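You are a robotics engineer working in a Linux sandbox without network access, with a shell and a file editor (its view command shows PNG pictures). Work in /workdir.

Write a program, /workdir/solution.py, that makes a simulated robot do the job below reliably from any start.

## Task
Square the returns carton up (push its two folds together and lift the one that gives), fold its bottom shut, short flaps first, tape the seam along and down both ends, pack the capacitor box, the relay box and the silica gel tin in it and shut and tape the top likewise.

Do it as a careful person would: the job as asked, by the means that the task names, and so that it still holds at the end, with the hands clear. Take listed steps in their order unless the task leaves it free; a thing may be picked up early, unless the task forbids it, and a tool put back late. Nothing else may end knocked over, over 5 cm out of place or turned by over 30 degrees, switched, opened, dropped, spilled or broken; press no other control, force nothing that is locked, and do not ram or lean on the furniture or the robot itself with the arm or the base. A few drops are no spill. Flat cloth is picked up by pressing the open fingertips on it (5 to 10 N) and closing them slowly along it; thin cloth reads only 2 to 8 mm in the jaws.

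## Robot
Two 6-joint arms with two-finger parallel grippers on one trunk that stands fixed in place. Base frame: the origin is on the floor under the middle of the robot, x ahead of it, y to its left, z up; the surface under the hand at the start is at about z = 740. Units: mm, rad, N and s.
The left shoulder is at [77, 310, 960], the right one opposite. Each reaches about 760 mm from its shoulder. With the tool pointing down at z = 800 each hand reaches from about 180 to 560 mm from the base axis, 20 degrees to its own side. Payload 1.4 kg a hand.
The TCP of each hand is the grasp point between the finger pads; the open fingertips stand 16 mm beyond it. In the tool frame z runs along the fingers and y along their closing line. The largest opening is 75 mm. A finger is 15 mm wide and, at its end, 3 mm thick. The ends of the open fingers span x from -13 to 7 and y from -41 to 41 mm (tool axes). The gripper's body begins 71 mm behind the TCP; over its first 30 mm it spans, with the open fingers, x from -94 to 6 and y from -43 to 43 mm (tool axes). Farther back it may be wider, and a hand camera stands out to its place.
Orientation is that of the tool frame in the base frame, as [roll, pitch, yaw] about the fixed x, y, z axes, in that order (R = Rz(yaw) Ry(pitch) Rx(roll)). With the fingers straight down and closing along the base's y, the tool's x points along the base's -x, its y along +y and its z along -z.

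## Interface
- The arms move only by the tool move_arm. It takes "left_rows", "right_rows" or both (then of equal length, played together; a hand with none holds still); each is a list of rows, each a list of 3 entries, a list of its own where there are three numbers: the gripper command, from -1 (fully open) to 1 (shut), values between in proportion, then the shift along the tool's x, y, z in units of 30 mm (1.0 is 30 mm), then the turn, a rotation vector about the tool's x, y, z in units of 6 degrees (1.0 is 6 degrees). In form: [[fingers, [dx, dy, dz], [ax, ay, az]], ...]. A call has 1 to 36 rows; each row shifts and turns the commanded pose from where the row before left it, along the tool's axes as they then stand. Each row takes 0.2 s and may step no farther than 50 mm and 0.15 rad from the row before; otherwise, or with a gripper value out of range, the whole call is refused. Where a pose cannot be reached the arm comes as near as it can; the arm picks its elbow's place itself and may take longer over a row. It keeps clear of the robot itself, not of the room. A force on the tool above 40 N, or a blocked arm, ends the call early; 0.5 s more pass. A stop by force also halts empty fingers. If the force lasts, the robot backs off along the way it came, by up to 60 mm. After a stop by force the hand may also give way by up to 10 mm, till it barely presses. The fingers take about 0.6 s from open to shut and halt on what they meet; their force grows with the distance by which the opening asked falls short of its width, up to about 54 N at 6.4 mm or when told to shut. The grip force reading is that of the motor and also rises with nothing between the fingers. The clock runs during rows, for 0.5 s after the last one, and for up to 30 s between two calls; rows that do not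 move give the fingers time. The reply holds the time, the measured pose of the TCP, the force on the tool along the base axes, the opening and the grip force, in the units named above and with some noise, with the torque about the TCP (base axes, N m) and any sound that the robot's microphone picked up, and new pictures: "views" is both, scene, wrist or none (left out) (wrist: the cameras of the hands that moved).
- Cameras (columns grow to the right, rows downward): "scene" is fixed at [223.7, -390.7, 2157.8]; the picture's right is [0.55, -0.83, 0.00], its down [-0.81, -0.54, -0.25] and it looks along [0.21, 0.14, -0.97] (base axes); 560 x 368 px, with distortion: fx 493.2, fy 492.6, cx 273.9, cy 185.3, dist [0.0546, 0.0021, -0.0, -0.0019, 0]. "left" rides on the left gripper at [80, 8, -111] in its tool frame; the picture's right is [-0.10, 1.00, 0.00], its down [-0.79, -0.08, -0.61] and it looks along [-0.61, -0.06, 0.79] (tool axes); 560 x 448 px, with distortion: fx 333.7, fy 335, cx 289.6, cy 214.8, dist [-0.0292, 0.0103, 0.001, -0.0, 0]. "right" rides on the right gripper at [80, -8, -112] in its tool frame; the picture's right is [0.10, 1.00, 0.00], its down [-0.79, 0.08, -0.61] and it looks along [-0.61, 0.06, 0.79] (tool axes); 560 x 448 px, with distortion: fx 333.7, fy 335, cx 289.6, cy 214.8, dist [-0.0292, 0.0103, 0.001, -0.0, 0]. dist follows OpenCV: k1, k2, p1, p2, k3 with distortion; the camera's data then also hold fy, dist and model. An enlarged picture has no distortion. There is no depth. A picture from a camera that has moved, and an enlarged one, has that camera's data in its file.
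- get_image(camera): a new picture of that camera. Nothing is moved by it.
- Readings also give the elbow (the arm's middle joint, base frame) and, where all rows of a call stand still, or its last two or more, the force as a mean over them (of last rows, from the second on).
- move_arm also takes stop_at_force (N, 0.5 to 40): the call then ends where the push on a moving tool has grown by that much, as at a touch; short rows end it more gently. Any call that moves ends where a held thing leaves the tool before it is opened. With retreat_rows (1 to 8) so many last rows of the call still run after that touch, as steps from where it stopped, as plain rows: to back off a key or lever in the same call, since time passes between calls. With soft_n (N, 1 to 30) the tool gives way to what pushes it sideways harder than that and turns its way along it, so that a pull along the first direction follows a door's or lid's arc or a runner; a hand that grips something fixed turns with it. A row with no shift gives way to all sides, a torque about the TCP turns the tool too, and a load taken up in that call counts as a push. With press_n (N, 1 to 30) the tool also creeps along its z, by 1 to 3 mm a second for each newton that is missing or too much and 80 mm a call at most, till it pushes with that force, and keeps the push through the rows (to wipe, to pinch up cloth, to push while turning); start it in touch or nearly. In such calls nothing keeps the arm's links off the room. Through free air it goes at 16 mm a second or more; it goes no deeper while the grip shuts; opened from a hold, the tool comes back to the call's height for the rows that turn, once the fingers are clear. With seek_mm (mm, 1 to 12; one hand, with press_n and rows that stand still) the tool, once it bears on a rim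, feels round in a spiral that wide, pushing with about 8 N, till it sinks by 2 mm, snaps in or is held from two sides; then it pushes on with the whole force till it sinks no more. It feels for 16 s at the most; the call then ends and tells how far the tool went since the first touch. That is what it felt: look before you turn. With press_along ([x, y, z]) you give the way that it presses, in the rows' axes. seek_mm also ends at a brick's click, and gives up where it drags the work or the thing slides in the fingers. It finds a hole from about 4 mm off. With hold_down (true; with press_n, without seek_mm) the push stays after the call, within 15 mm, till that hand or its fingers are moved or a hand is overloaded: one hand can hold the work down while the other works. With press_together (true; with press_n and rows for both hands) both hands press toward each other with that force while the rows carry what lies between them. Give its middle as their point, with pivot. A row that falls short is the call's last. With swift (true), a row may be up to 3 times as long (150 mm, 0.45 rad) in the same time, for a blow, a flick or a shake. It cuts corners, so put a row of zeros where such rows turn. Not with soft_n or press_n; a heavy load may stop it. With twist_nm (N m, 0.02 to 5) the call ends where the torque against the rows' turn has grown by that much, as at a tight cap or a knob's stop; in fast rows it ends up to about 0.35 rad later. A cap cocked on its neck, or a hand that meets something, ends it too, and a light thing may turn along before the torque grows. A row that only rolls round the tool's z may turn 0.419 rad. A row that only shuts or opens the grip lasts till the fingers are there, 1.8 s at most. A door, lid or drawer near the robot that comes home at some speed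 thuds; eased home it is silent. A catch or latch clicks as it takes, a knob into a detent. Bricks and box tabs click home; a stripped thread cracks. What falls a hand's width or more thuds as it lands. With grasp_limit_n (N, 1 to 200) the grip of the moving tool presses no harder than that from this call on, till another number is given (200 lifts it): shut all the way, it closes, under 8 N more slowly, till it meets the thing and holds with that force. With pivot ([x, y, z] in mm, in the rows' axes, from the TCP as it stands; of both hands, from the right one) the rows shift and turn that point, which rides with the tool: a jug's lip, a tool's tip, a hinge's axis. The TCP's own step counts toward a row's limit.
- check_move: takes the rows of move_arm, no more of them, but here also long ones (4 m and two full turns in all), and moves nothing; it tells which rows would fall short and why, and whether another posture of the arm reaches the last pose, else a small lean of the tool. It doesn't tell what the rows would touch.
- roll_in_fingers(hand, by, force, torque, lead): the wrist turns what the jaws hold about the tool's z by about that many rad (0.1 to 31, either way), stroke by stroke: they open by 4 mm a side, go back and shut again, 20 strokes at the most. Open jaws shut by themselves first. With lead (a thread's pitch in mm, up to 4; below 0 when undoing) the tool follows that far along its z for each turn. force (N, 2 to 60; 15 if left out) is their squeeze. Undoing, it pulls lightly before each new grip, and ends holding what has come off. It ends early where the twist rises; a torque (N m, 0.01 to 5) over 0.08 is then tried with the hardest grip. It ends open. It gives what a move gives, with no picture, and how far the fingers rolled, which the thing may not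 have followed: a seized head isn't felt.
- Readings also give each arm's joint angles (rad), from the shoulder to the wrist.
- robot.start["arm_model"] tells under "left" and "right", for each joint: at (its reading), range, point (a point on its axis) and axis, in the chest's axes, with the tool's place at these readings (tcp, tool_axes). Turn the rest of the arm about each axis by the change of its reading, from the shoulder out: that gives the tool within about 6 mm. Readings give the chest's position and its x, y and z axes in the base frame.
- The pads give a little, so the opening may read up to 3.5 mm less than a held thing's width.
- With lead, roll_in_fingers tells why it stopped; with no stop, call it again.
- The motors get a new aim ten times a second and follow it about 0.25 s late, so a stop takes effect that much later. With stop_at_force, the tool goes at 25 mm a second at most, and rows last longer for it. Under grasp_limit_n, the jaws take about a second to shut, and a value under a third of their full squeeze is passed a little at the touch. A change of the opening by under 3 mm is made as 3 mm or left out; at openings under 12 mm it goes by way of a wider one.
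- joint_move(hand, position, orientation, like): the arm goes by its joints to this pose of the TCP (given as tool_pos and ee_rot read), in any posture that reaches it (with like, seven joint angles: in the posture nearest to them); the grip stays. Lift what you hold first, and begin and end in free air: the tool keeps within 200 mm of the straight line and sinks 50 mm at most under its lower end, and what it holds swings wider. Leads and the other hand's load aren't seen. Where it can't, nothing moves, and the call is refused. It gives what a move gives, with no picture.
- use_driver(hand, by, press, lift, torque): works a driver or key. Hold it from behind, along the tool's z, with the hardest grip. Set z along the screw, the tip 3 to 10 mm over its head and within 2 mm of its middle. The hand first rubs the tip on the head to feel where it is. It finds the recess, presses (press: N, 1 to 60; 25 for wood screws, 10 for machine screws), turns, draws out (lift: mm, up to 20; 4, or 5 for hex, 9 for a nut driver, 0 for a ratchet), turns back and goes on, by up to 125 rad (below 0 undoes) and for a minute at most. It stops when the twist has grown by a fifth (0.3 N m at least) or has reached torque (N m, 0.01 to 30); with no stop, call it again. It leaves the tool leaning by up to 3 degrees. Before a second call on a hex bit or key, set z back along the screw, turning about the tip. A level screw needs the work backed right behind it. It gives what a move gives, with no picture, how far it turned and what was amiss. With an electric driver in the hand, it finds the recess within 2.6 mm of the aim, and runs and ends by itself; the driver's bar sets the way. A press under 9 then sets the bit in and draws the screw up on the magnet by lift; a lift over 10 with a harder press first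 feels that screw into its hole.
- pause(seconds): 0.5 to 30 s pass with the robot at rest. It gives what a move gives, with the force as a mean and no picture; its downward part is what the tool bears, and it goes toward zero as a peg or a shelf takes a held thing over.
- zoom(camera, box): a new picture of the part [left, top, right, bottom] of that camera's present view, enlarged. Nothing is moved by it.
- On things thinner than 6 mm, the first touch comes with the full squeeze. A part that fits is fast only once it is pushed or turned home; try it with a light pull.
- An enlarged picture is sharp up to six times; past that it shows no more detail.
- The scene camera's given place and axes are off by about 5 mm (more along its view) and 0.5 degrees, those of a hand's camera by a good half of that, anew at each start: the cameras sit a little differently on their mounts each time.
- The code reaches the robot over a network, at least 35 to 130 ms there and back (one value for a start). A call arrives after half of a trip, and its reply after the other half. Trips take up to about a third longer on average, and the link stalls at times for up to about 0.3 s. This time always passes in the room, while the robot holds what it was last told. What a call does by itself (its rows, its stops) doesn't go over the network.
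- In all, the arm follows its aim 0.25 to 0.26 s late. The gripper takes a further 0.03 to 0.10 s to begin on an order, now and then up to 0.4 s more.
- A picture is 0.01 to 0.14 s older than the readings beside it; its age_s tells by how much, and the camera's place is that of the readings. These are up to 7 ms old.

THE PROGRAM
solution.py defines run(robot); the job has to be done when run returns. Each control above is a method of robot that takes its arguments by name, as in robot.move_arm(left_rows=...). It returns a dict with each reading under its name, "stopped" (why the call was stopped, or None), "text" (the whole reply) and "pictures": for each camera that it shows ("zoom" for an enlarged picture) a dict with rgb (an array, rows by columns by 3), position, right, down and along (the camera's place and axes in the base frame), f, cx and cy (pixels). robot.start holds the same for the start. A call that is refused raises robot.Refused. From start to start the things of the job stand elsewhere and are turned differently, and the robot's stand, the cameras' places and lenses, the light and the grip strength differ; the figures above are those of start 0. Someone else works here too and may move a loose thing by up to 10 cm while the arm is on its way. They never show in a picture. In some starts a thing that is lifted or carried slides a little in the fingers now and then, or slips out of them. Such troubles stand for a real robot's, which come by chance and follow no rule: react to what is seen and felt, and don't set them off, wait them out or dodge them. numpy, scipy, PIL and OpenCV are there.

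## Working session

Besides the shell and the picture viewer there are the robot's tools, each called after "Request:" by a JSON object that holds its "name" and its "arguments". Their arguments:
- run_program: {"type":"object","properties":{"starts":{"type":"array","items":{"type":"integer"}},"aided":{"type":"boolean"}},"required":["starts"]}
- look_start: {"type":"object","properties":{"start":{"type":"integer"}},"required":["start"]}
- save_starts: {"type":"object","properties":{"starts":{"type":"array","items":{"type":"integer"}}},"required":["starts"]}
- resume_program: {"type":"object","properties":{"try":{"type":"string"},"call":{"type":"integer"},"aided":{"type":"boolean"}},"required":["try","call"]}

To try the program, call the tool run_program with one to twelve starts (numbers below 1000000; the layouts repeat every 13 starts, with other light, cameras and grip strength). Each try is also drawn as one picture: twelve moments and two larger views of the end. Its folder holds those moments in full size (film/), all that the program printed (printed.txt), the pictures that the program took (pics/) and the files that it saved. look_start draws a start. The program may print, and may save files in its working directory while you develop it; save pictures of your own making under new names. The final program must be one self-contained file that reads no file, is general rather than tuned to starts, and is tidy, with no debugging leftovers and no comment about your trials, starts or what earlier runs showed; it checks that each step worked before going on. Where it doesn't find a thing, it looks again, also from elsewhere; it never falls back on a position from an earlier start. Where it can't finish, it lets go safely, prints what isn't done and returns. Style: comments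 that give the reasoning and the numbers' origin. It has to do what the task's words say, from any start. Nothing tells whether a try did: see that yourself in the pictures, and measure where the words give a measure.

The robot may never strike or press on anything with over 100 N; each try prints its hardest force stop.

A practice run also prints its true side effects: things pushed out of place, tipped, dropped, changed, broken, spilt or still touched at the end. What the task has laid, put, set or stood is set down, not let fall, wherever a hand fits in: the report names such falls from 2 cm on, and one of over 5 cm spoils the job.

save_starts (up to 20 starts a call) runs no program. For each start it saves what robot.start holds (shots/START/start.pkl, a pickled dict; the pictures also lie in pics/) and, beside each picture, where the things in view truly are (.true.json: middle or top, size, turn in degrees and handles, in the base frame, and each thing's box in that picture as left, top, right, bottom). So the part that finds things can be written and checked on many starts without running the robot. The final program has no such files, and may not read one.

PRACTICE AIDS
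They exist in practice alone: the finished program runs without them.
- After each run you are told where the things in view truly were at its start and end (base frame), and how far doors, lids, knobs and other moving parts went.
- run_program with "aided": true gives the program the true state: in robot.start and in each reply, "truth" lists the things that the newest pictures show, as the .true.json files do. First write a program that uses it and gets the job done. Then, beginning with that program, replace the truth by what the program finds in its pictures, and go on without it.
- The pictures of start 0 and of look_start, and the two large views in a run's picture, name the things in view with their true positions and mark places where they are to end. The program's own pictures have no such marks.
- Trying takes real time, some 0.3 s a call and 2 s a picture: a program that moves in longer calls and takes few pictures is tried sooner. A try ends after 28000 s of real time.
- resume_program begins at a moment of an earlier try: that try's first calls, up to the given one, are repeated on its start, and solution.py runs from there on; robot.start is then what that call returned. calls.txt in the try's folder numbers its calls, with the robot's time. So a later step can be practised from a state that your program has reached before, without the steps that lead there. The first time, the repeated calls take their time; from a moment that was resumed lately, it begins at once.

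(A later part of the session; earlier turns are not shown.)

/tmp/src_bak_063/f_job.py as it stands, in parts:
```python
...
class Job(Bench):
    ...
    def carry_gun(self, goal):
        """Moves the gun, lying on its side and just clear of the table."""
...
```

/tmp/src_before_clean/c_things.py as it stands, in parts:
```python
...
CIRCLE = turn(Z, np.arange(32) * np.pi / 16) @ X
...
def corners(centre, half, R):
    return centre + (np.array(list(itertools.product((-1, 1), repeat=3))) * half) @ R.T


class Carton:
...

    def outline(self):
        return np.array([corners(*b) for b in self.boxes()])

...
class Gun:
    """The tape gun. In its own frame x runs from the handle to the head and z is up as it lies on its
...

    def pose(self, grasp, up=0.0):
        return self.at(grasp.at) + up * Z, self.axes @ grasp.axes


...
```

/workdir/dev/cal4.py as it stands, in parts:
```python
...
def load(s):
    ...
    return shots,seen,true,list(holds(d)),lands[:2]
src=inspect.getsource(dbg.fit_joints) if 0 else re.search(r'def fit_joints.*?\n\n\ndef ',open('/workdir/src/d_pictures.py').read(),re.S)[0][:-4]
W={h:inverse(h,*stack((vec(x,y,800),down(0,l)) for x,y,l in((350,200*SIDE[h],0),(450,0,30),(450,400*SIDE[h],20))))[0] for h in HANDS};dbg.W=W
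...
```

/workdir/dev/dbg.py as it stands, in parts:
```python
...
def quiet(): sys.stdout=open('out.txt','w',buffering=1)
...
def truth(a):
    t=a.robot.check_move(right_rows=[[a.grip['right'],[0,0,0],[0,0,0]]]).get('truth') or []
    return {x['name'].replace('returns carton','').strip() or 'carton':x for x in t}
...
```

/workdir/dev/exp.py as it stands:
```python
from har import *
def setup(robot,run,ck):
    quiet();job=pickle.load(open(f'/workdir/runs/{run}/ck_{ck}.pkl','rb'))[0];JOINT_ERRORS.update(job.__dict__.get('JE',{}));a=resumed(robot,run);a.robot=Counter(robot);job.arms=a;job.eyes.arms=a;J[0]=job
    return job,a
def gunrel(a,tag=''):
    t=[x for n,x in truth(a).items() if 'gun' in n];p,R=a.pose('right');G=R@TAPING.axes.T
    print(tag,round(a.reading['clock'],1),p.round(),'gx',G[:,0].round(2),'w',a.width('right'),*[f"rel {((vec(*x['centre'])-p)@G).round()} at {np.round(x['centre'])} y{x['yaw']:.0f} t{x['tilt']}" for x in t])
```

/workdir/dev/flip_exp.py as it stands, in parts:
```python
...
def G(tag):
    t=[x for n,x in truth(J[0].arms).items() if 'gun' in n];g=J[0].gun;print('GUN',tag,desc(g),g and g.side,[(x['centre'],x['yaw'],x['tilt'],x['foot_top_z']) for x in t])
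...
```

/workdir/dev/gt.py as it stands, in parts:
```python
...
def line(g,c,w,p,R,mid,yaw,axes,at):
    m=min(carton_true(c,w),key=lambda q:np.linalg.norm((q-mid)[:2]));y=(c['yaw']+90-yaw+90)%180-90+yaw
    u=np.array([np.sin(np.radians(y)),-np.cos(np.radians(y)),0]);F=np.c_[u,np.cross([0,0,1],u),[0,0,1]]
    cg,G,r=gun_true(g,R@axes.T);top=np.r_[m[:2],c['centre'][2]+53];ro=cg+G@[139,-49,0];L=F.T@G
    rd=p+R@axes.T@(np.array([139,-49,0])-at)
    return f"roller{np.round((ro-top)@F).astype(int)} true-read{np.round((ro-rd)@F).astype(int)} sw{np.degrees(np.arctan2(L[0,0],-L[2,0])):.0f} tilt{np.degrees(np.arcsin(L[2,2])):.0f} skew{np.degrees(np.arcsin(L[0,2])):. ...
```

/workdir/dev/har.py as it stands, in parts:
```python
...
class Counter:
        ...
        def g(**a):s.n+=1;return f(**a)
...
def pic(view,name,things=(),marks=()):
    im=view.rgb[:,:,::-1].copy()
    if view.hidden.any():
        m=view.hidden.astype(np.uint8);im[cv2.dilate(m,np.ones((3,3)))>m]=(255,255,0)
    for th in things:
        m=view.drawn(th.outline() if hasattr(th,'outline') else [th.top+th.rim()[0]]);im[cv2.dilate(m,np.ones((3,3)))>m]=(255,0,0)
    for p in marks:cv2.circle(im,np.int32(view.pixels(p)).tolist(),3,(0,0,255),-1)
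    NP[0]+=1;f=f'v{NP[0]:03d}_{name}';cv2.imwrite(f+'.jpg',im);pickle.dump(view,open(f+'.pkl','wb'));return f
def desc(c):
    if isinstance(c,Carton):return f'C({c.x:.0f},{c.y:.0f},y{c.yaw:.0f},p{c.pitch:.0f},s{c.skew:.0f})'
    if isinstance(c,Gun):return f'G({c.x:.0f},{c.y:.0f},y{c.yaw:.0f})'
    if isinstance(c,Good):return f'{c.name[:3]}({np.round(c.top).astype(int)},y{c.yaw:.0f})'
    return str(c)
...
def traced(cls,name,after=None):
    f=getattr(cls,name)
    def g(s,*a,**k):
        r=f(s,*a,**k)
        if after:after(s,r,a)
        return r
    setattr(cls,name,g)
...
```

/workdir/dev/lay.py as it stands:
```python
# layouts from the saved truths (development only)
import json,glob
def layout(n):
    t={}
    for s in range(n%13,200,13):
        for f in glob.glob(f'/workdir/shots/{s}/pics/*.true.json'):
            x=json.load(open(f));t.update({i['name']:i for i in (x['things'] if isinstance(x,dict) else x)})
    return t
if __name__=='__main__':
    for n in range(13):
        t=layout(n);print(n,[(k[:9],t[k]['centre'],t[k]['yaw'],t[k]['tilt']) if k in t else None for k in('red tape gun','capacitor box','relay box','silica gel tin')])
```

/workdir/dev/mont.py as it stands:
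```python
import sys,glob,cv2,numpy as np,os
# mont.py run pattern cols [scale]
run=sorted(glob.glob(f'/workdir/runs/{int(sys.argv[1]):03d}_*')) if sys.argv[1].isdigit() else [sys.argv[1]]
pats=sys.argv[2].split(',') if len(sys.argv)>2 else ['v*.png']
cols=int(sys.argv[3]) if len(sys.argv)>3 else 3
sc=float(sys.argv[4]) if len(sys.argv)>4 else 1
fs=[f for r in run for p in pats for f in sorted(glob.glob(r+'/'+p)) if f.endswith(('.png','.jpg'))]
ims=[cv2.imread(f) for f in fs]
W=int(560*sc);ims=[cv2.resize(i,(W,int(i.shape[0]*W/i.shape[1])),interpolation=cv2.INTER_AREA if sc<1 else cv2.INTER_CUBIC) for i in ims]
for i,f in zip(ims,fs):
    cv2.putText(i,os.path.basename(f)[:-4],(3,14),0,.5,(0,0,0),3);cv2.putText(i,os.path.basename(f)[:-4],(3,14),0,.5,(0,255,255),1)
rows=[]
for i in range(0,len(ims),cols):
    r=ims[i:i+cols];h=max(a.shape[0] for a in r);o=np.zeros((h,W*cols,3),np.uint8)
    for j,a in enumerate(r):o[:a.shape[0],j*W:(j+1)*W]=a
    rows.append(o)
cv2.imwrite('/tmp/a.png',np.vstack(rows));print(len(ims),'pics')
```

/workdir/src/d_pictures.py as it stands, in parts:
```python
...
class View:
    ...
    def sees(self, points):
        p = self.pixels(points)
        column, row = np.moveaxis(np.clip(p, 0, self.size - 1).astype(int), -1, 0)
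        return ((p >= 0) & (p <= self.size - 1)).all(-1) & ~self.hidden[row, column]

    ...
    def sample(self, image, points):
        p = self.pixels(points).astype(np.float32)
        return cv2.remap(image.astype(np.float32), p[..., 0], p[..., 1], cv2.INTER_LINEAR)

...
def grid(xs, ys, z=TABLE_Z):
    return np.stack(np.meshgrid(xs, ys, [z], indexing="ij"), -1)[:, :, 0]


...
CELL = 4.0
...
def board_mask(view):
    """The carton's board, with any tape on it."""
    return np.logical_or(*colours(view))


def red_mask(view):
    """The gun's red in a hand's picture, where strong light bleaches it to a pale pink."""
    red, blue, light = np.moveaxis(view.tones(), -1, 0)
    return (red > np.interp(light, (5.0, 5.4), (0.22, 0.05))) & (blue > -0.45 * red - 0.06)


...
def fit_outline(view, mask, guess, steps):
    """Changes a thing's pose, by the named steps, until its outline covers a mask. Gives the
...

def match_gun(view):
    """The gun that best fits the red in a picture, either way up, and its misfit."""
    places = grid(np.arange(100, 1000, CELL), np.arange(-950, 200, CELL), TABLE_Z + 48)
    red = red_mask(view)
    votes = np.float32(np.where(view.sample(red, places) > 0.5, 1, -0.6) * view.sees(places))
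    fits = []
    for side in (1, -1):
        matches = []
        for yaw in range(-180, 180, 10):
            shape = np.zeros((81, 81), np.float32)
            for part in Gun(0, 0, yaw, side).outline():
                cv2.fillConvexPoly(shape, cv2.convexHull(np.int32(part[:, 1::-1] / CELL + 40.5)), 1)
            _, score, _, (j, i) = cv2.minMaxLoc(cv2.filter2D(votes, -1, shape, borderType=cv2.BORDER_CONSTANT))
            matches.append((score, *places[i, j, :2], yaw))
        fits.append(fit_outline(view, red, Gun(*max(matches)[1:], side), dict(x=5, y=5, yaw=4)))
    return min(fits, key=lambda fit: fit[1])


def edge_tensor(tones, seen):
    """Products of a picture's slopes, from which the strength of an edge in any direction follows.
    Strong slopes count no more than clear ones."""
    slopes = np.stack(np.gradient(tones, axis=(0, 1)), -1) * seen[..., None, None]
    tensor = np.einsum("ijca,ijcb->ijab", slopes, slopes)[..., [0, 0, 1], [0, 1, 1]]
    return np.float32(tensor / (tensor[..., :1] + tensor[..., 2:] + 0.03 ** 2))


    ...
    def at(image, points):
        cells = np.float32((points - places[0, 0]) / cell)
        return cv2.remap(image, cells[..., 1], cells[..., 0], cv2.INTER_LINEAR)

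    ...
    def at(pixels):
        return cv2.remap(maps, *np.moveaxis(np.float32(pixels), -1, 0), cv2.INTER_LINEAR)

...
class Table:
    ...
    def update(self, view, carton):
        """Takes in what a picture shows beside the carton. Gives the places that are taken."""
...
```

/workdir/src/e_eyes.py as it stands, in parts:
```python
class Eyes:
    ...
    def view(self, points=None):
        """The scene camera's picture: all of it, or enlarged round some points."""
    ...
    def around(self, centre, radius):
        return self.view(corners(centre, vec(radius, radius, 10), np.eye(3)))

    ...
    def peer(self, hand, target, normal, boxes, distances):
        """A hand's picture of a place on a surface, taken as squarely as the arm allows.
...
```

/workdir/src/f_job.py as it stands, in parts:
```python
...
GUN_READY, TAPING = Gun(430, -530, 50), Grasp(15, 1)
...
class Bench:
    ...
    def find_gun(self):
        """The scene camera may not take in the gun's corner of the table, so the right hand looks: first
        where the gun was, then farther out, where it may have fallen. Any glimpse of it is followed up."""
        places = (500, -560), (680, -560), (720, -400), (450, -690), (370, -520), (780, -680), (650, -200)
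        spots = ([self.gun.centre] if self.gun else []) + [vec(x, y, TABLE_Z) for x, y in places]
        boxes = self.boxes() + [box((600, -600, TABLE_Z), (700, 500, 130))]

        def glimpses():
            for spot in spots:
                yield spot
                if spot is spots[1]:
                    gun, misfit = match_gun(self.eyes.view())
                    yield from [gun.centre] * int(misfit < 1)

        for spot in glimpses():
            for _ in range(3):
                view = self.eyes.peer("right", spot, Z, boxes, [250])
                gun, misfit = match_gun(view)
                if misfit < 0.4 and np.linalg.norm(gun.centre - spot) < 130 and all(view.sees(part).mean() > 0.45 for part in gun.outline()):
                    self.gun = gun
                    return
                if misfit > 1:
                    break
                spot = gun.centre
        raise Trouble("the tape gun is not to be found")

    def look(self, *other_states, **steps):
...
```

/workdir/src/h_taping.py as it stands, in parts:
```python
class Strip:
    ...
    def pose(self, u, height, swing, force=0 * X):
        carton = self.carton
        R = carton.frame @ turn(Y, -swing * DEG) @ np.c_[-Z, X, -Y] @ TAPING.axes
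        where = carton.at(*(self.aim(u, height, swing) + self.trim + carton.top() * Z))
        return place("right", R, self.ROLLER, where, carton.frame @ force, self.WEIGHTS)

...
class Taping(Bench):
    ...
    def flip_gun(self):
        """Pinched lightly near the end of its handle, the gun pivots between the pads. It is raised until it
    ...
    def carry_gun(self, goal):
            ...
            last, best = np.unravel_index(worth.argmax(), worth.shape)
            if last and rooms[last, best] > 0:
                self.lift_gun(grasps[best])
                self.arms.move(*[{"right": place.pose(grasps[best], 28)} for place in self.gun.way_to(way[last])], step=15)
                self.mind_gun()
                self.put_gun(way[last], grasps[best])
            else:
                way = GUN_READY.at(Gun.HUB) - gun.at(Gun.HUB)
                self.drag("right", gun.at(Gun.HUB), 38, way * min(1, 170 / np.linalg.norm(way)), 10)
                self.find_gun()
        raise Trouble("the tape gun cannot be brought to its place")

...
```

```bash
cd /workdir; sed -n '33,106p' /tmp/o | grep -vE "land:|WARN" | cut -c1-100; grep "fit v" runs/106_start114/out.txt | awk '{printf "%s %s %s; ", $2,$3,$4}' | head -c 1500; python3 dev/mont.py 106 'v00[1-6]*.jpg' 3
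```

```text
 match_gun G(733,-548,y85) -1 0.29
 gun G(733,-548,y85) -1
 land right 791
 drag:248 t=676 | r [ 568 -506 843] e=[ 2 -1 0] F=[ 0 -1 -2]
 match_gun G(683,-619,y98) 1 0.77
 match_gun G(718,-553,y84) -1 0.32
 gun G(718,-553,y84) -1
 land right 796
 drag:248 t=700 | r [ 552 -507 849] e=[0 0 0] F=[ 0 0 -2]
 match_gun G(669,-730,y-93) -1 0.44
 match_gun G(663,-531,y88) 1 0.22
 match_gun G(664,-720,y-94) -1 0.33
 match_gun G(658,-714,y-96) -1 0.26
 match_gun G(702,-535,y86) -1 0.3
 match_gun G(662,-733,y-94) -1 0.45
 match_gun G(648,-640,y8) 1 0.28
 match_gun G(658,-728,y-92) -1 0.3
 match_gun G(687,-531,y90) -1 0.39
 match_gun G(657,-736,y-94) -1 0.45
 match_gun G(703,-551,y84) -1 0.35
 gun G(703,-551,y84) -1
 land right 795
 drag:248 t=750 | r [ 545 -507 831] e=[ 7 -2 -15] F=[0 0 0]
 match_gun G(805,-244,y97) -1 1.22
 match_gun G(629,-512,y120) -1 0.51
 match_gun G(743,-711,y-61) 1 0.12
 match_gun G(613,-540,y124) -1 0.34
 match_gun G(647,-533,y122) -1 0.6
 match_gun G(631,-539,y120) -1 0.42
 match_gun G(696,-713,y-56) -1 0.64
 match_gun G(1022,-838,y-120) -1 1.01
 match_gun G(687,-709,y-59) -1 0.48
 match_gun G(623,-541,y118) -1 0.47
 match_gun G(733,-714,y-61) 1 0.11
 match_gun G(640,-546,y121) -1 0.23
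 match_gun G(625,-542,y120) -1 0.43
 match_gun G(701,-735,y-61) -1 0.09
 match_gun G(769,-550,y18) -1 0.2
 match_gun G(629,-548,y117) -1 0.44
 match_gun G(624,-544,y119) -1 0.4
 match_gun G(726,-712,y-59) 1 0.5
 match_gun G(629,-543,y103) -1 0.38
 match_gun G(670,-715,y-64) -1 0.2
 match_gun G(613,-548,y118) -1 0.41
 match_gun G(619,-548,y118) -1 0.38
 gun G(619,-548,y118) -1
 land right 795
 drag:248 t=840 | r [ 433 -497 838] e=[ 2 -1 -2] F=[-2 2 -1]
 match_gun G(482,-514,y153) -1 0.28
 match_gun G(484,-505,y151) -1 0.38
 gun G(484,-505,y151) -1
 take_gun:138 t=853 | r [ 555 -572 804] e=[0 0 1] F=[0 0 1] w=59.4
 take_gun:139 t=856 | r [ 555 -572 765] e=[0 0 2] F=[-1 0 1] w=59.4
 take_gun:140 t=857 | r [ 554 -572 754] e=[0 0 2] F=[-1 0 1] w=59.4
 take_gun:141 t=859 | r [ 555 -571 754] e=[0 1 1] F=[2 0 2] w=21.8
 lift_gun:147 t=860 | r [ 553 -572 777] e=[-2 -1 -4] F=[ 2 -1 -6] w=21.8
 carry_gun:201 t=866 | r [ 387 -574 782] e=[-6 0 -1] F=[-3 1 -4] w=21.8
 put_gun:155 t=868 | r [ 386 -574 757] e=[-6 0 5] F=[1 0 7] w=21.8
 put_gun:156 t=870 | r [ 385 -574 758] e=[-7 0 6] F=[0 0 0] w=59.7
 put_gun:159 t=872 | r [ 392 -574 825] e=[-1 1 0] F=[-1 1 0] w=59.7
 take_gun:138 t=881 | r [ 412 -561 805] e=[-1 1 2] F=[0 0 0] w=59.7
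 take_gun:139 t=884 | r [ 412 -562 766] e=[0 0 3] F=[0 0 0] w=59.7
 take_gun:140 t=885 | r [ 412 -563 755] e=[ 0 -1 2] F=[-1 0 1] w=59.7
 take_gun:141 t=887 | r [ 411 -562 755] e=[-1 0 2] F=[-1 2 0] w=21.8
 lift_gun:147 t=888 | r [ 405 -561 778] e=[-7 0 -3] F=[ 0 -1 -4] w=21.8
 carry_gun:201 t=892 | r [ 399 -490 777] e=[-14 8 -5] F=[ 1 -1 -5] w=21.8
v001_fit G(716,-519,y78) 0.391; v002_fit G(691,-632,y86) 0.699; v003_fit G(700,-532,y85) 0.215; v004_fit G(739,-616,y157) 1.763; v005_fit G(599,-501,y137) 2.457; v006_fit G(685,-590,y-114) 0.979; v007_fit G(720,-643,y124) 0.828; v008_fit G(653,-547,y-75) 0.851; v009_fit G(716,-520,y78) 0.411; v010_fit G(689,-633,y83) 0.708; v011_fit G(652,-547,y-74) 0.852; v012_fit G(684,-592,y-114) 0.986; v013_fit G(722,-635,y145) 0.995; v014_fit G(696,-622,y99) 0.917; v015_fit G(625,-569,y-55) 0.549; v016_fit G(709,-645,y143) 0.805; v017_fit G(683,-619,y98) 0.767; v018_fit G(675,-630,y100) 0.817; v019_fit G(694,-644,y124) 1.063; v020_fit G(663,-531,y88) 0.222; v021_fit G(650,-655,y50) 1.305; v022_fit G(653,-733,y-114) 0.829; v023_fit G(658,-538,y91) 0.333; v024_fit G(689,-646,y126) 0.912; v025_fit G(648,-640,y8) 0.278; v026_fit G(661,-621,y96) 1.010; v027_fit G(649,-589,y-118) 0.975; v028_fit G(682,-642,y124) 0.818; v029_fit G(665,-629,y111) 0.775; v030_fit G(956,-300,y-118) 2.437; v031_fit G(649,-553,y-113) 2.000; v032_fit G(743,-711,y-61) 0.115; v033_fit G(563,-600,y-33) 0.596; v034_fit G(750,-695,y-58) 0.959; v035_fit G(600,-635,y4) 1.687; v036_fit G(681,-617,y165) 1.448; v037_fit G(1065,-861,y-109) 1.025; v038_fit G(661,-628,y148) 1.067; v039_fit G(651,-609,y-170) 1.002; v040_fit G(733,-714,y-61) 0.111; v041_fit G(682,-641,y-91) 1.522; v042_fit G(594,-639,y4) 1.752; v043_fit G(731,-718,y-61) 0.095; v044_fit G(771,-568,y-2) 0.207; v045_fit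 G(571,-572,y132) 0.474; v046_fit G(676,-622,y1666 pics
```

View /tmp/a.png

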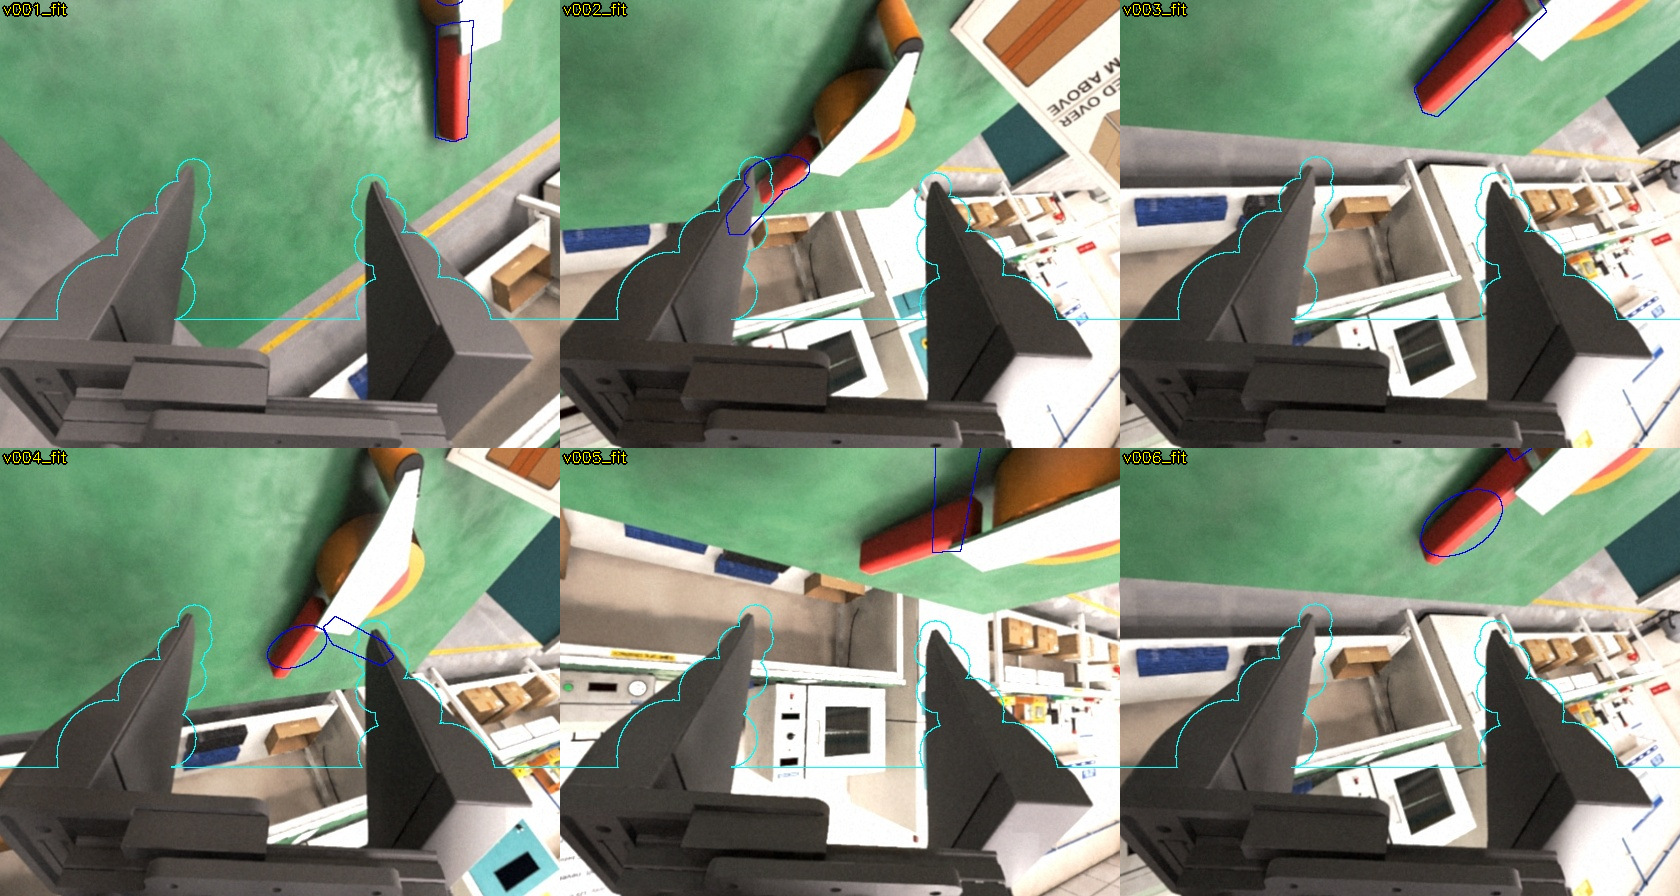

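```bash
cd /workdir; export OMP_NUM_THREADS=1; grep "fit v" runs/106_start114/out.txt | tail -9 | awk '{printf "%s %s %s; ", $2,$3,$4}'; ls runs/106_start114 | tail -12 | tr '\n' ' '; cat > /tmp/t3.py <<'EOF'
import sys;sys.path.insert(0,'/workdir/dev')
from har import *
fs=sorted(glob.glob('/workdir/runs/106_start114/v*.pkl'))[-4:-1]
ims=[]
for f in fs:
    v=pickle.load(open(f,'rb'));g,m=match_gun(v)
    if f==fs[-1]:g=fit_outline(v,red_mask(v),Gun(484,-505,151,-1),dict(x=4,y=4,yaw=2))[0]
    P=g.at(grid(np.arange(-180,180,.6),np.arange(-90,90,.6),29));im=np.ascontiguousarray(np.uint8(v.sample(v.rgb,P))[:,:,::-1].transpose(1,0,2)[::-1])
    for x in range(-150,151,50):cv2.line(im,(int((x+180)/.6),0),(int((x+180)/.6),300),(255,0,0),1)
    for y in(-50,0,50):cv2.line(im,(0,int((90-y)/.6)),(600,int((90-y)/.6)),(255,0,0),1)
    ims.append(np.hstack([im,cv2.resize(v.rgb[:,:,::-1],(375,300))]));print(desc(g),g.side,m)
cv2.imwrite('/tmp/a.png',np.vstack(ims))
EOF
python3 /tmp/t3.py
```

```text
v047_fit G(726,-712,y-59) 0.500; v048_fit G(608,-646,y-142) 0.482; v049_fit G(629,-675,y60) 0.938; v050_fit G(536,-573,y140) 1.080; v051_fit G(669,-625,y165) 1.418; v052_fit G(530,-549,y-61) 1.092; v053_fit G(635,-725,y-78) 1.645; v054_fit G(477,-508,y150) 0.039; v055_fit G(484,-528,y37) 0.025; v050_fit.jpg v050_fit.pkl v051_fit.jpg v051_fit.pkl v052_fit.jpg v052_fit.pkl v053_fit.jpg v053_fit.pkl v054_fit.jpg v054_fit.pkl v055_fit.jpg v055_fit.pkl    fit v001_fit G(530,-549,y-61) 1.092
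G(482,-514,y153) -1 0.27933170640135163
   fit v002_fit G(635,-725,y-78) 1.645
G(484,-505,y151) -1 0.38431876606683807
   fit v003_fit G(452,-530,y149) 0.057
G(470,-503,y150) -1 0.05351299326275265
```

View /tmp/a.png

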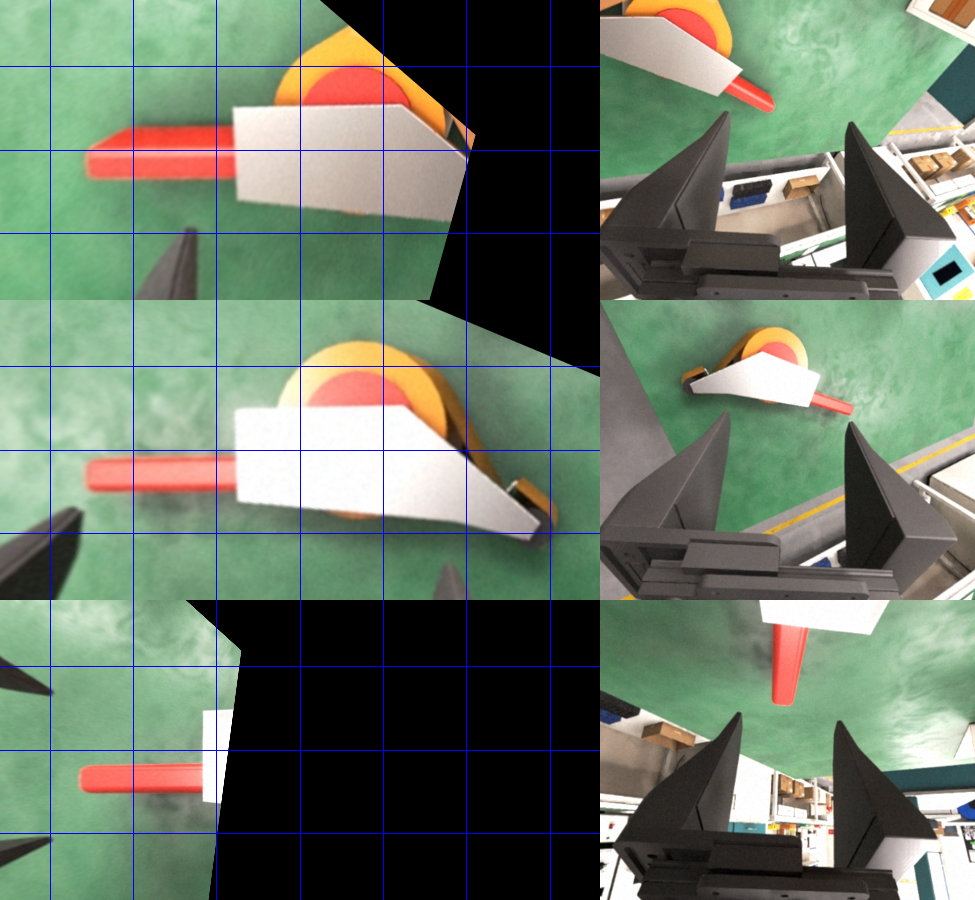

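```bash
cd /workdir; export OMP_NUM_THREADS=1; grep -E "fit v.* G\(" runs/105_start129/out.txt runs/102_start13[01]/out.txt | cut -c1-90; cat > /tmp/t3.py <<'EOF'
import sys;sys.path.insert(0,'/workdir/dev')
from har import *
ims=[]
fs=[]
for r in('102_start130','102_start131'):
    fs+=[f'/workdir/runs/{r}/'+l.split()[1]+'.pkl' for l in open(f'/workdir/runs/{r}/out.txt') if 'fit v' in l and ' G(' in l][:1]
fs+=['/workdir/runs/106_start114/v053_fit.pkl']
for f in fs:
    v=pickle.load(open(f,'rb'));g,m=match_gun(v);row=[]
    for z in(14.5,27):
        P=g.at(grid(np.arange(-180,180,.6),np.arange(-90,90,.6),z));im=np.ascontiguousarray(np.uint8(v.sample(v.rgb,P))[:,:,::-1].transpose(1,0,2)[::-1])
        for x in range(-150,151,50):cv2.line(im,(int((x+180)/.6),0),(int((x+180)/.6),300),(255,0,0),1)
        for y in(-50,0,50):cv2.line(im,(0,int((90-y)/.6)),(600,int((90-y)/.6)),(255,0,0),1)
        row.append(im)
    ims.append(np.hstack(row));print(desc(g),g.side,m,(v.position-g.centre)@g.axes)
cv2.imwrite('/tmp/a.png',np.vstack(ims))
EOF
cd /tmp; python3 /tmp/t3.py
```

```text
runs/105_start129/out.txt:   fit v039_fit G(437,-538,y50) 0.108
runs/105_start129/out.txt:   fit v043_fit G(438,-536,y50) 0.127
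runs/105_start129/out.txt:   fit v048_fit G(438,-536,y50) 0.130
runs/102_start130/out.txt:   fit v006_fit G(479,-602,y-4) 0.101
runs/102_start130/out.txt:   fit v025_fit G(473,-601,y-4) 0.069
runs/102_start130/out.txt:   fit v028_fit G(434,-536,y49) 0.032
runs/102_start130/out.txt:   fit v034_fit G(434,-544,y49) 0.076
runs/102_start130/out.txt:   fit v042_fit G(437,-541,y49) 0.038
runs/102_start130/out.txt:   fit v048_fit G(439,-549,y49) 0.078
runs/102_start130/out.txt:   fit v056_fit G(442,-547,y48) 0.036
runs/102_start130/out.txt:   fit v089_fit G(446,-550,y48) 0.031
runs/102_start130/out.txt:   fit v094_fit G(446,-551,y47) 0.077
runs/102_start130/out.txt:   fit v095_fit G(471,-604,y-5) 0.053
runs/102_start131/out.txt:   fit v006_fit G(386,-564,y-14) 0.032
runs/102_start131/out.txt:   fit v025_fit G(384,-561,y-15) 0.101
runs/102_start131/out.txt:   fit v028_fit G(430,-539,y50) 0.033
runs/102_start131/out.txt:   fit v065_fit G(433,-547,y49) 0.032
runs/102_start131/out.txt:   fit v070_fit G(429,-558,y49) 0.080
runs/102_start131/out.txt:   fit v071_fit G(396,-569,y-15) 0.087
   fit v001_fit G(479,-602,y-4) 0.101
G(479,-602,y-4) 1 0.10072223306656256 [-108.1  126.7  333.5]
   fit v002_fit G(386,-564,y-14) 0.032
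G(386,-564,y-14) 1 0.03182308522114347 [-26.7  89.4 336.1]
   fit v003_fit G(635,-725,y-78) 1.645
G(484,-505,y151) -1 0.38431876606683807 [145.  -13.3 362.1]
```

View /tmp/a.png

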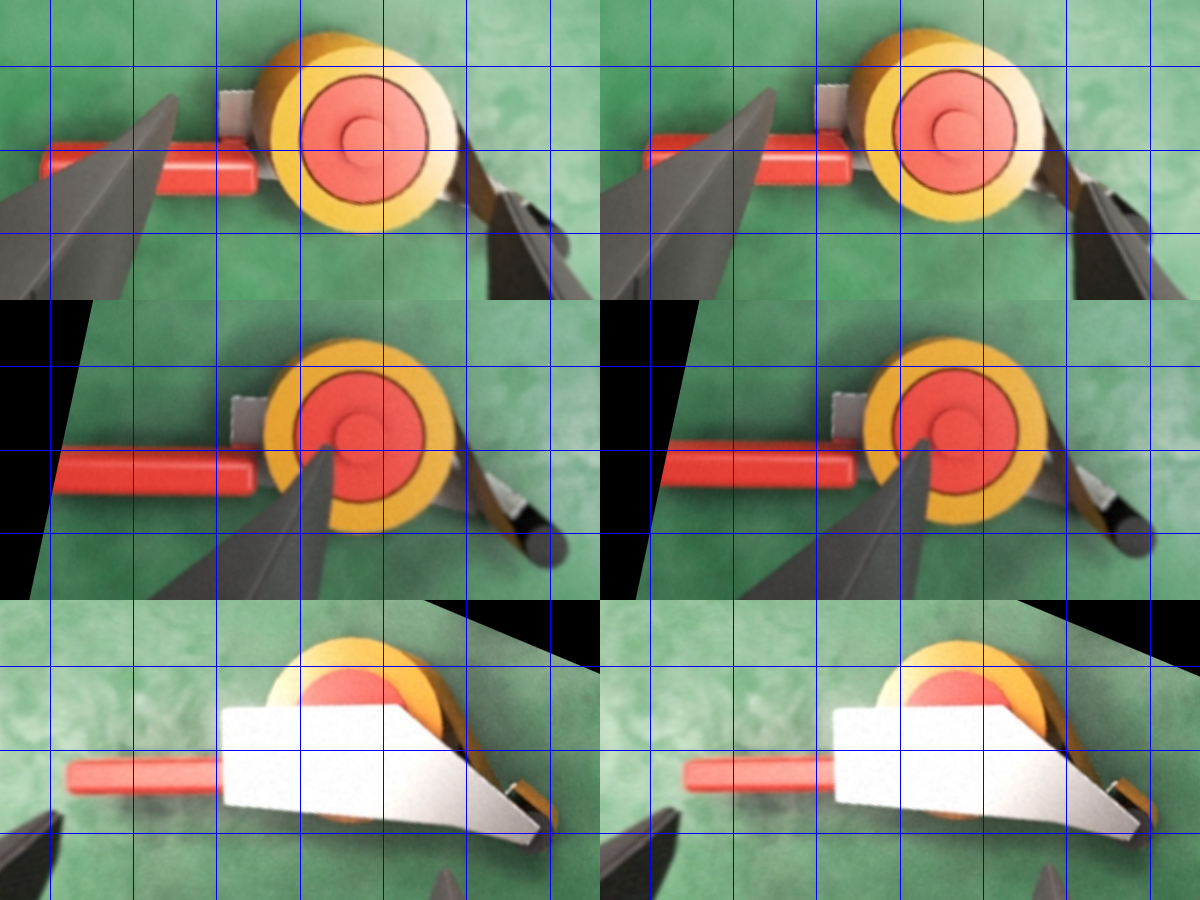

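```bash
cd /workdir; export OMP_NUM_THREADS=1; python3 - <<'EOF'
import sys;sys.path.insert(0,'dev');from sub import *
cut('c_things.py','    def outline(self):\n        """Its red parts','    def pose(self, grasp','''    def circle(self, radius):
        """Points round the hub, on the roll's upper face. Where the plate is up, it covers them up to y = 26."""
        points = self.HUB + radius * CIRCLE
        return self.at(points if self.side > 0 else points[points[:, 1] > 24])

    def outline(self):
        """Its red parts: the hub of the roll and the handle, of which the plate may cover 17 mm."""
        covered = 8.5 * (self.side < 0) * X
        return [self.circle(36), corners(self.at(self.HANDLE - covered), vec(65, 10.5, 14.5) - covered, self.axes)]

''')
cut('d_pictures.py','def match_gun(view):','def edge_tensor','''def match_gun(view):
    """The gun that best fits a picture, either way up, and its misfit. Its red parts tell its pose.
    The handle alone would fit either way round, so half of the roll round the hub has to be yellow too."""
    places = grid(np.arange(100, 1000, CELL), np.arange(-950, 200, CELL), TABLE_Z + 48)
    red, yellow = red_mask(view), board_mask(view)
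    votes = [np.float32(np.where(view.sample(mask, places) > 0.5, 1, -0.6) * view.sees(places)) for mask in (red, yellow)]
    fits = []
    for side in (1, -1):
        matches = []
        for yaw in range(-180, 180, 10):
            gun, shapes = Gun(0, 0, yaw, side), np.zeros((2, 81, 81), np.float32)
            for part in gun.outline():
                cv2.fillConvexPoly(shapes[0], cv2.convexHull(np.int32(part[:, 1::-1] / CELL + 40.5)), 1)
            shapes[1][tuple(np.int32(gun.circle(46)[:, :2].T / CELL + 40.5))] = 3
            scores = sum(cv2.filter2D(vote, -1, shape, borderType=cv2.BORDER_CONSTANT) for vote, shape in zip(votes, shapes))
            _, score, _, (j, i) = cv2.minMaxLoc(scores)
            matches.append((score, *places[i, j, :2], yaw))
        gun, misfit = fit_outline(view, red, Gun(*max(matches)[1:], side), dict(x=5, y=5, yaw=4))
        roll = view.sample(yellow, gun.circle(46)[None])[0][view.sees(gun.circle(46))]
        fits.append((gun, misfit + max(0.5 - (roll.sum() + 0.5) / (len(roll) + 1), 0)))
    return min(fits, key=lambda fit: fit[1])


''')
sub('h_taping.py','np.linalg.norm(way)), 10)','np.linalg.norm(way)), 18)')
EOF
cat > /tmp/t4.py <<'EOF'
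import sys;sys.path.insert(0,'/workdir/dev')
from dbg import *
from multiprocessing import Pool
def f(f):
    v=pickle.load(open(f,'rb'));g,m=match_gun(v)
    ok=m<.4 and all(v.sees(p).mean()>.45 for p in g.outline())
    return f'{f[-12:-8]}({g.x:.0f},{g.y:.0f},{g.yaw:.0f}){"+-"[g.side<0]}{m:.2f}{"*"*ok}'
fs=sorted(glob.glob('/workdir/runs/106_start114/v*.pkl'))[:-2]
with Pool(8) as p:
    print(*p.map(f,fs))
    fs=[d+'/'+[l.split()[1] for l in open(d+'/out.txt') if 'fit v' in l and ' G(' in l][0]+'.pkl' for d in sorted(glob.glob('/workdir/runs/10[12]_start*'))]
    print(*p.map(f,fs))
EOF
time python3 /tmp/t4.py; nproc
```

```text
1multiprocessing.pool.RemoteTraceback: 
"""
Traceback (most recent call last):
  File "/tmp/t4.py", line 7, in f
    return f'{f[-12:-8]}({g.x:.0f},{g.y:.0f},{g.yaw:.0f}){"+-"[g.side<0]}{m:.2f}{"*"*ok}'
                                                                                 ~~~^~~
TypeError: can't multiply sequence by non-int of type 'numpy.bool'
"""

The above exception was the direct cause of the following exception:

Traceback (most recent call last):
  File "/tmp/t4.py", line 10, in <module>
    print(*p.map(f,fs))
           ~~~~~^^^^^^
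TypeError: can't multiply sequence by non-int of type 'numpy.bool'

real	0m23.783s
user	0m45.564s
sys	0m0.361s
```

```bash
cd /workdir; export OMP_NUM_THREADS=1; sed -i 's/"\*"\*ok/"*"*int(ok)/' /tmp/t4.py; time python3 /tmp/t4.py; nproc
```

```text
v001(740,-521,84)-0.20 v002(714,-729,-83)-0.40 v003(739,-533,83)-0.18 v004(751,-537,82)-0.36* v005(695,-723,-90)-0.66 v006(739,-530,82)-0.21* v007(749,-544,83)-0.24* v008(740,-532,83)-0.22* v009(742,-526,83)-0.19 v010(699,-728,-91)-0.27 v011(740,-531,83)-0.29* v012(736,-529,83)-0.20* v013(748,-543,81)-0.33* v014(736,-539,84)-0.39* v015(722,-531,85)-0.24* v016(737,-540,83)-0.26* v017(696,-732,-83)-0.80 v018(721,-540,83)-0.33* v019(722,-543,82)-0.40 v020(708,-534,83)-0.21* v021(651,-728,-100)-0.24 v022(716,-530,81)-0.31* v023(711,-535,82)-0.25 v024(717,-545,82)-0.32* v025(700,-750,-100)+0.32 v026(710,-539,82)-0.39* v027(704,-532,81)-0.20* v028(713,-546,81)-0.39* v029(709,-541,82)-0.23* v030(634,-530,122)-0.61 v031(628,-511,120)-0.34* v032(743,-711,-61)+0.12 v033(604,-526,123)-0.59 v034(648,-532,122)-0.46 v035(629,-531,118)-0.36* v036(627,-533,119)-0.36* v037(1018,-834,-137)+1.34 v038(690,-709,-57)-0.77 v039(619,-526,115)-0.85 v040(733,-714,-61)+0.11 v041(682,-641,-91)+1.52 v042(623,-537,120)-0.37* v043(731,-718,-61)+0.09 v044(769,-550,18)-0.20 v045(629,-547,117)-0.32* v046(622,-536,118)-0.35* v047(627,-541,119)-0.50 v048(625,-538,104)-0.82 v049(676,-727,-64)-0.13 v050(607,-533,117)-0.56 v051(616,-538,116)-0.34* v052(482,-514,152)-0.39* v053(484,-505,151)-0.27*
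v008(512,-680,15)+0.13* v006(503,-534,-15)+0.05* v006(534,-589,-1)+0.09* v006(462,-612,-4)+0.18* v006(376,-575,-13)+0.06* v006(523,-603,22)+0.14* v006(469,-682,-11)+0.18* v012(447,-705,9)+0.13* v006(548,-600,5)+0.12* v006(481,-481,-13)+0.06* v006(361,-638,21)+0.01 v006(476,-655,8)+0.11* v006(508,-678,4)+0.20 v006(535,-587,-1)+0.08* v006(530,-593,-5)+0.15* v006(479,-602,-4)+0.10* v006(386,-564,-14)+0.03* v006(520,-607,22)+0.07* v006(490,-686,-10)+0.14* v006(440,-701,9)+0.13* v006(550,-600,4)+0.08* v006(481,-482,-14)+0.06* v006(393,-650,81)+0.00 v006(477,-646,8)+0.12*
1
real	0m39.442s
user	1m16.064s
sys	0m0.477s
```

```bash
cd /workdir; python3 - <<'EOF'
import sys;sys.path.insert(0,'dev');from sub import *
sub('f_job.py','''                view = self.eyes.peer("right", spot, Z, boxes, [250])
                gun, misfit = match_gun(view)
                if misfit < 0.4 and np.linalg.norm(gun.centre - spot) < 130 and all(view.sees(part).mean() > 0.45 for part in gun.outline()):
                    self.gun = gun
                    return
                if misfit > 1:
                    break
                spot = gun.centre
''','''                view = self.eyes.peer("right", spot, Z, boxes, [250])
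                gun, misfit = match_gun(view)
                hub, handle = (view.sees(part).mean() > 0.45 for part in gun.outline())
                if misfit < 0.4 and hub and handle and np.linalg.norm(gun.centre - spot) < 130:
                    self.gun = gun
                    return
                if misfit > 1:
                    break
                spot = gun.centre if hub else gun.at(Gun.HANDLE)
''')
EOF
cat > dev/flip_exp.py <<'EOF'
import sys; sys.path.insert(0,'/workdir/dev')
from exp import *
def G(tag):
    t=[x for n,x in truth(J[0].arms).items() if 'gun' in n];g=J[0].gun;print('GUN',tag,round(J[0].arms.reading['clock']),desc(g),g and g.side,[(x['centre'],x['yaw'],x['tilt']) for x in t])
def run(robot):
  try:run2(robot)
  except Exception:traceback.print_exc(file=sys.stdout,limit=-2)
def start(robot):
    quiet();job=pickle.load(open('/workdir/runs/102_start129/ck_9.pkl','rb'))[0];JOINT_ERRORS.update(job.JE);job.arms.robot=Counter(robot);J[0]=job;job.missed=0*Z
    return job,job.arms
def run2(robot):
    job,a=start(robot)
    job.find_gun();G('found')
    job.carry_gun(Gun(480,-540,-20));G('from')
    traced(Arms,'play',lambda s,r,a:(G('  '),pic(job.eyes.around(s.pose('right')[0]-100*Z,250),'s')) if any(sys._getframe(k).f_code.co_name in('flip_gun',) for k in(3,)) else 0)
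    job.flip_gun();G('flipped')
    job.find_gun();G('found')
    job.carry_gun(GUN_READY);G('ready')
EOF
cp dev/flip_exp.py solution.py
```

```text
(no output)
```

Request:
{"name": "resume_program", "arguments": {"try": "102_start129", "call": 331, "aided": true}}

```text
start 129: the program ran to its end; ended at 800 s after 61 calls; force stops 0; side effects: none; picture: runs/107_start129/film.png
truly, at the start (base frame, mm): capacitor box middle [714.0, 235.0, 765.0], turned -141.0 degrees; returns carton inside top [435.0, -142.0, 828.0], turned -91.0 degrees; relay box middle [562.0, 145.0, 766.0], turned -66.0 degrees; silica gel tin middle [528.0, 26.0, 768.0], turned 131.0 degrees; returns carton front bottom flap middle [386.0, -141.0, 742.0], turned to 0.0 degrees (shut 90.0, open 0.0); returns carton left bottom flap middle [390.0, -106.0, 749.0], turned to 0.0 degrees (shut 90.0, open 0.0); returns carton back bottom flap middle [384.0, -311.0, 752.0], turned to 0.0 degrees (shut 90.0, open 0.0); returns carton left wall middle [480.0, -107.0, 749.0], turned to 2.0 degrees (shut 90.0, open 0.0); returns carton back wall middle [478.0, -312.0, 752.0], turned to 178.0 degrees (shut 90.0, open 0.0); returns carton left top flap middle [570.0, -108.0, 749.0], turned to 0.0 degrees (shut 90.0, open 0.0); returns carton front top flap middle [573.0, -143.0, 742.0], turned to 0.0 degrees (shut 90.0, open 0.0); returns carton back top flap middle [571.0, -313.0, 752.0], turned to 0.0 degrees (shut 90.0, open 0.0)
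truly, at the end (base frame, mm): returns carton middle [530.0, -173.0, 792.0], turned -85.0 degrees; capacitor box middle [714.0, 235.0, 765.0], turned -141.0 degrees; returns carton inside top [443.0, -181.0, 748.0], turned -85.0 degrees; relay box middle [562.0, 145.0, 766.0], turned -66.0 degrees; silica gel tin middle [530.0, 34.0, 770.0], turned 141.0 degrees; returns carton left wall middle [432.0, -61.0, 792.0], turned to 89.1 degrees (shut 90.0, open 0.0); returns carton left top flap middle [432.0, -61.0, 882.0], turned to 0.2 degrees (shut 90.0, open 0.0); returns carton left bottom flap middle [437.0, -104.0, 746.0], turned to 89.9 degrees (shut 90.0, open 0.0); returns carton front top flap middle [530.0, -173.0, 886.0], turned to 0.2 degrees (shut 90.0, open 0.0); returns carton front bottom flap middle [487.0, -177.0, 742.0], turned to 90.2 degrees (shut 90.0, open 0.0); returns carton back bottom flap middle [400.0, -187.0, 742.0], turned to 90.2 degrees (shut 90.0, open 0.0); returns carton back wall middle [357.0, -191.0, 792.0], turned to 90.9 degrees (shut 90.0, open 0.0); returns carton back top flap middle [358.0, -191.0, 886.0], turned to 0.9 degrees (shut 90.0, open 0.0); returns board middle [560.0, 144.0, 744.0], turned -66.0 degrees; returns carton right top flap middle [455.0, -303.0, 882.0], turned to 0.0 degrees (shut 90.0, open 0.0); returns carton right bottom flap middle [450.0, -260.0, 746.0], turned to 89.9 degrees (shut 90.0, open 0.0)
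truly, parts that move: returns carton front bottom flap turns from 90 (shut) to 0 (open) degrees: 0 at the start, 0 to 90.2 on the way, 90.2 at the end; returns carton left bottom flap turns from 90 (shut) to 0 (open) degrees: 0 at the start, 0 to 89.9 on the way, 89.9 at the end; returns carton back bottom flap turns from 90 (shut) to 0 (open) degrees: 0 at the start, 0 to 90.2 on the way, 90.2 at the end; returns carton left wall turns from 90 (shut) to 0 (open) degrees: 2 at the start, 2 to 89.1 on the way, 89.1 at the end; returns carton back wall turns from 90 (shut) to 0 (open) degrees: 178 at the start, 90.9 to 178 on the way, 90.9 at the end; returns carton left top flap turns from 90 (shut) to 0 (open) degrees: 0 at the start, 0 to 0.2 on the way, 0.2 at the end; returns carton front top flap turns from 90 (shut) to 0 (open) degrees: 0 at the start, 0 to 0.2 on the way, 0.2 at the end; returns carton back top flap turns from 90 (shut) to 0 (open) degrees: 0 at the start, 0 to 0.9 on the way, 0.9 at the end
```

```bash
cd /workdir; cat runs/107_start129/out.txt | sed -n '/GUN from/,$p' | grep -vE "take_gun:13|WARN hits right -[0-9] " | sed -E 's/ +/ /g' | cut -c1-140 | head -70;  python3 dev/mont.py 107 'v*_s.jpg' 4 0.7
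```

```text
GUN from 690 G(480,-540,y-20) 1 [([490.0, -532.0, 769.0], -20.0, 0)]
 fit v003_fit G(481,-548,y-21) 0.062
 take_gun:140 t=698 | r [ 385 -530 755] e=[-1 0 -1] F=[-1 0 1] w=59.8
 take_gun:141 t=702 | r [ 385 -530 755] e=[-1 0 -2] F=[2 0 0] w=22.1
 flip_gun:169 t=712 | r [ 543 -592 1018] e=[ -8 1 -27] F=[ 2 -1 -5] w=22.1
 flip_gun:170 t=713 | r [ 543 -592 1018] e=[ -8 1 -26] F=[ 1 -1 -4] w=21.8
 put_gun:155 t=724 | r [ 355 -589 760] e=[ 3 7 12] F=[-3 0 12] w=21.8
 put_gun:156 t=725 | r [ 352 -595 749] e=[0 1 1] F=[-2 2 1] w=59.8
 put_gun:159 t=727 | r [ 352 -597 820] e=[ 0 0 -1] F=[-1 0 0] w=59.8
GUN flipped 727 G(430,-530,y50) -1 [([439.0, -520.0, 767.0], 51.0, 176)]
 fit v004_fit G(813,-901,y162) 1.116
 match_gun G(431,-528,y48) -1 0.52
 fit v005_fit G(268,-659,y-149) 0.679
 match_gun G(426,-534,y49) -1 0.18
 gun G(426,-534,y49) -1
GUN found 732 G(426,-534,y49) -1 []
 fit v006_fit G(422,-528,y50) 0.117
 take_gun:140 t=745 | r [ 357 -576 755] e=[-2 0 -1] F=[1 1 0] w=59.8
 take_gun:141 t=747 | r [ 358 -577 755] e=[-1 -1 -1] F=[ 1 -1 2] w=21.8
 lift_gun:147 t=749 | r [ 353 -580 777] e=[-6 -4 -7] F=[ 1 -1 -5] w=21.8
 carry_gun:201 t=754 | r [ 397 -490 775] e=[-15 7 -7] F=[ 0 0 -3] w=21.8
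 put_gun:155 t=756 | r [ 416 -501 755] e=[ 3 -3 3] F=[-2 1 7] w=21.8
 put_gun:156 t=757 | r [ 414 -499 752] e=[ 1 -2 1] F=[0 0 2] w=59.8
 put_gun:159 t=759 | r [ 412 -498 822] e=[-1 -1 -3] F=[ 0 0 -1] w=59.8
 fit v007_fit G(489,-545,y-20) 0.117
 take_gun:140 t=766 | r [ 403 -497 751] e=[-1 -1 -1] F=[0 0 0] w=59.8
 take_gun:141 t=771 | r [ 404 -497 750] e=[-1 0 -2] F=[-1 0 0] w=21.8
 flip_gun:169 t=780 | r [ 563 -554 1013] e=[ -9 3 -26] F=[ 1 -1 -4] w=22.1
 flip_gun:170 t=782 | r [ 563 -553 1012] e=[ -9 3 -27] F=[ 2 0 -4] w=21.8
 put_gun:155 t=792 | r [ 384 -614 764] e=[ 5 4 16] F=[-3 -5 14] w=21.8
 put_gun:156 t=794 | r [ 378 -618 748] e=[0 1 0] F=[ 0 -1 1] w=59.8
 put_gun:159 t=795 | r [ 378 -617 818] e=[ 0 1 -3] F=[0 0 0] w=59.8
 fit v008_fit G(438,-540,y49) 0.094
 match_gun G(438,-540,y49) 1 0.09
 gun G(438,-540,y49) 1
GUN ready 798 G(438,-540,y49) 1 []Traceback (most recent call last):
  File "/workdir/dev/mont.py", line 17, in <module>
    cv2.imwrite('/tmp/a.png',np.vstack(rows));print(len(ims),'pics')
                             ~~~~~~~~~^^^^^^
    return _nx.concatenate(arrs, 0, dtype=dtype, casting=casting)
           ~~~~~~~~~~~~~~~^^^^^^^^^^^^^^^^^^^^^^^^^^^^^^^^^^^^^^^
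ValueError: need at least one array to concatenate
```

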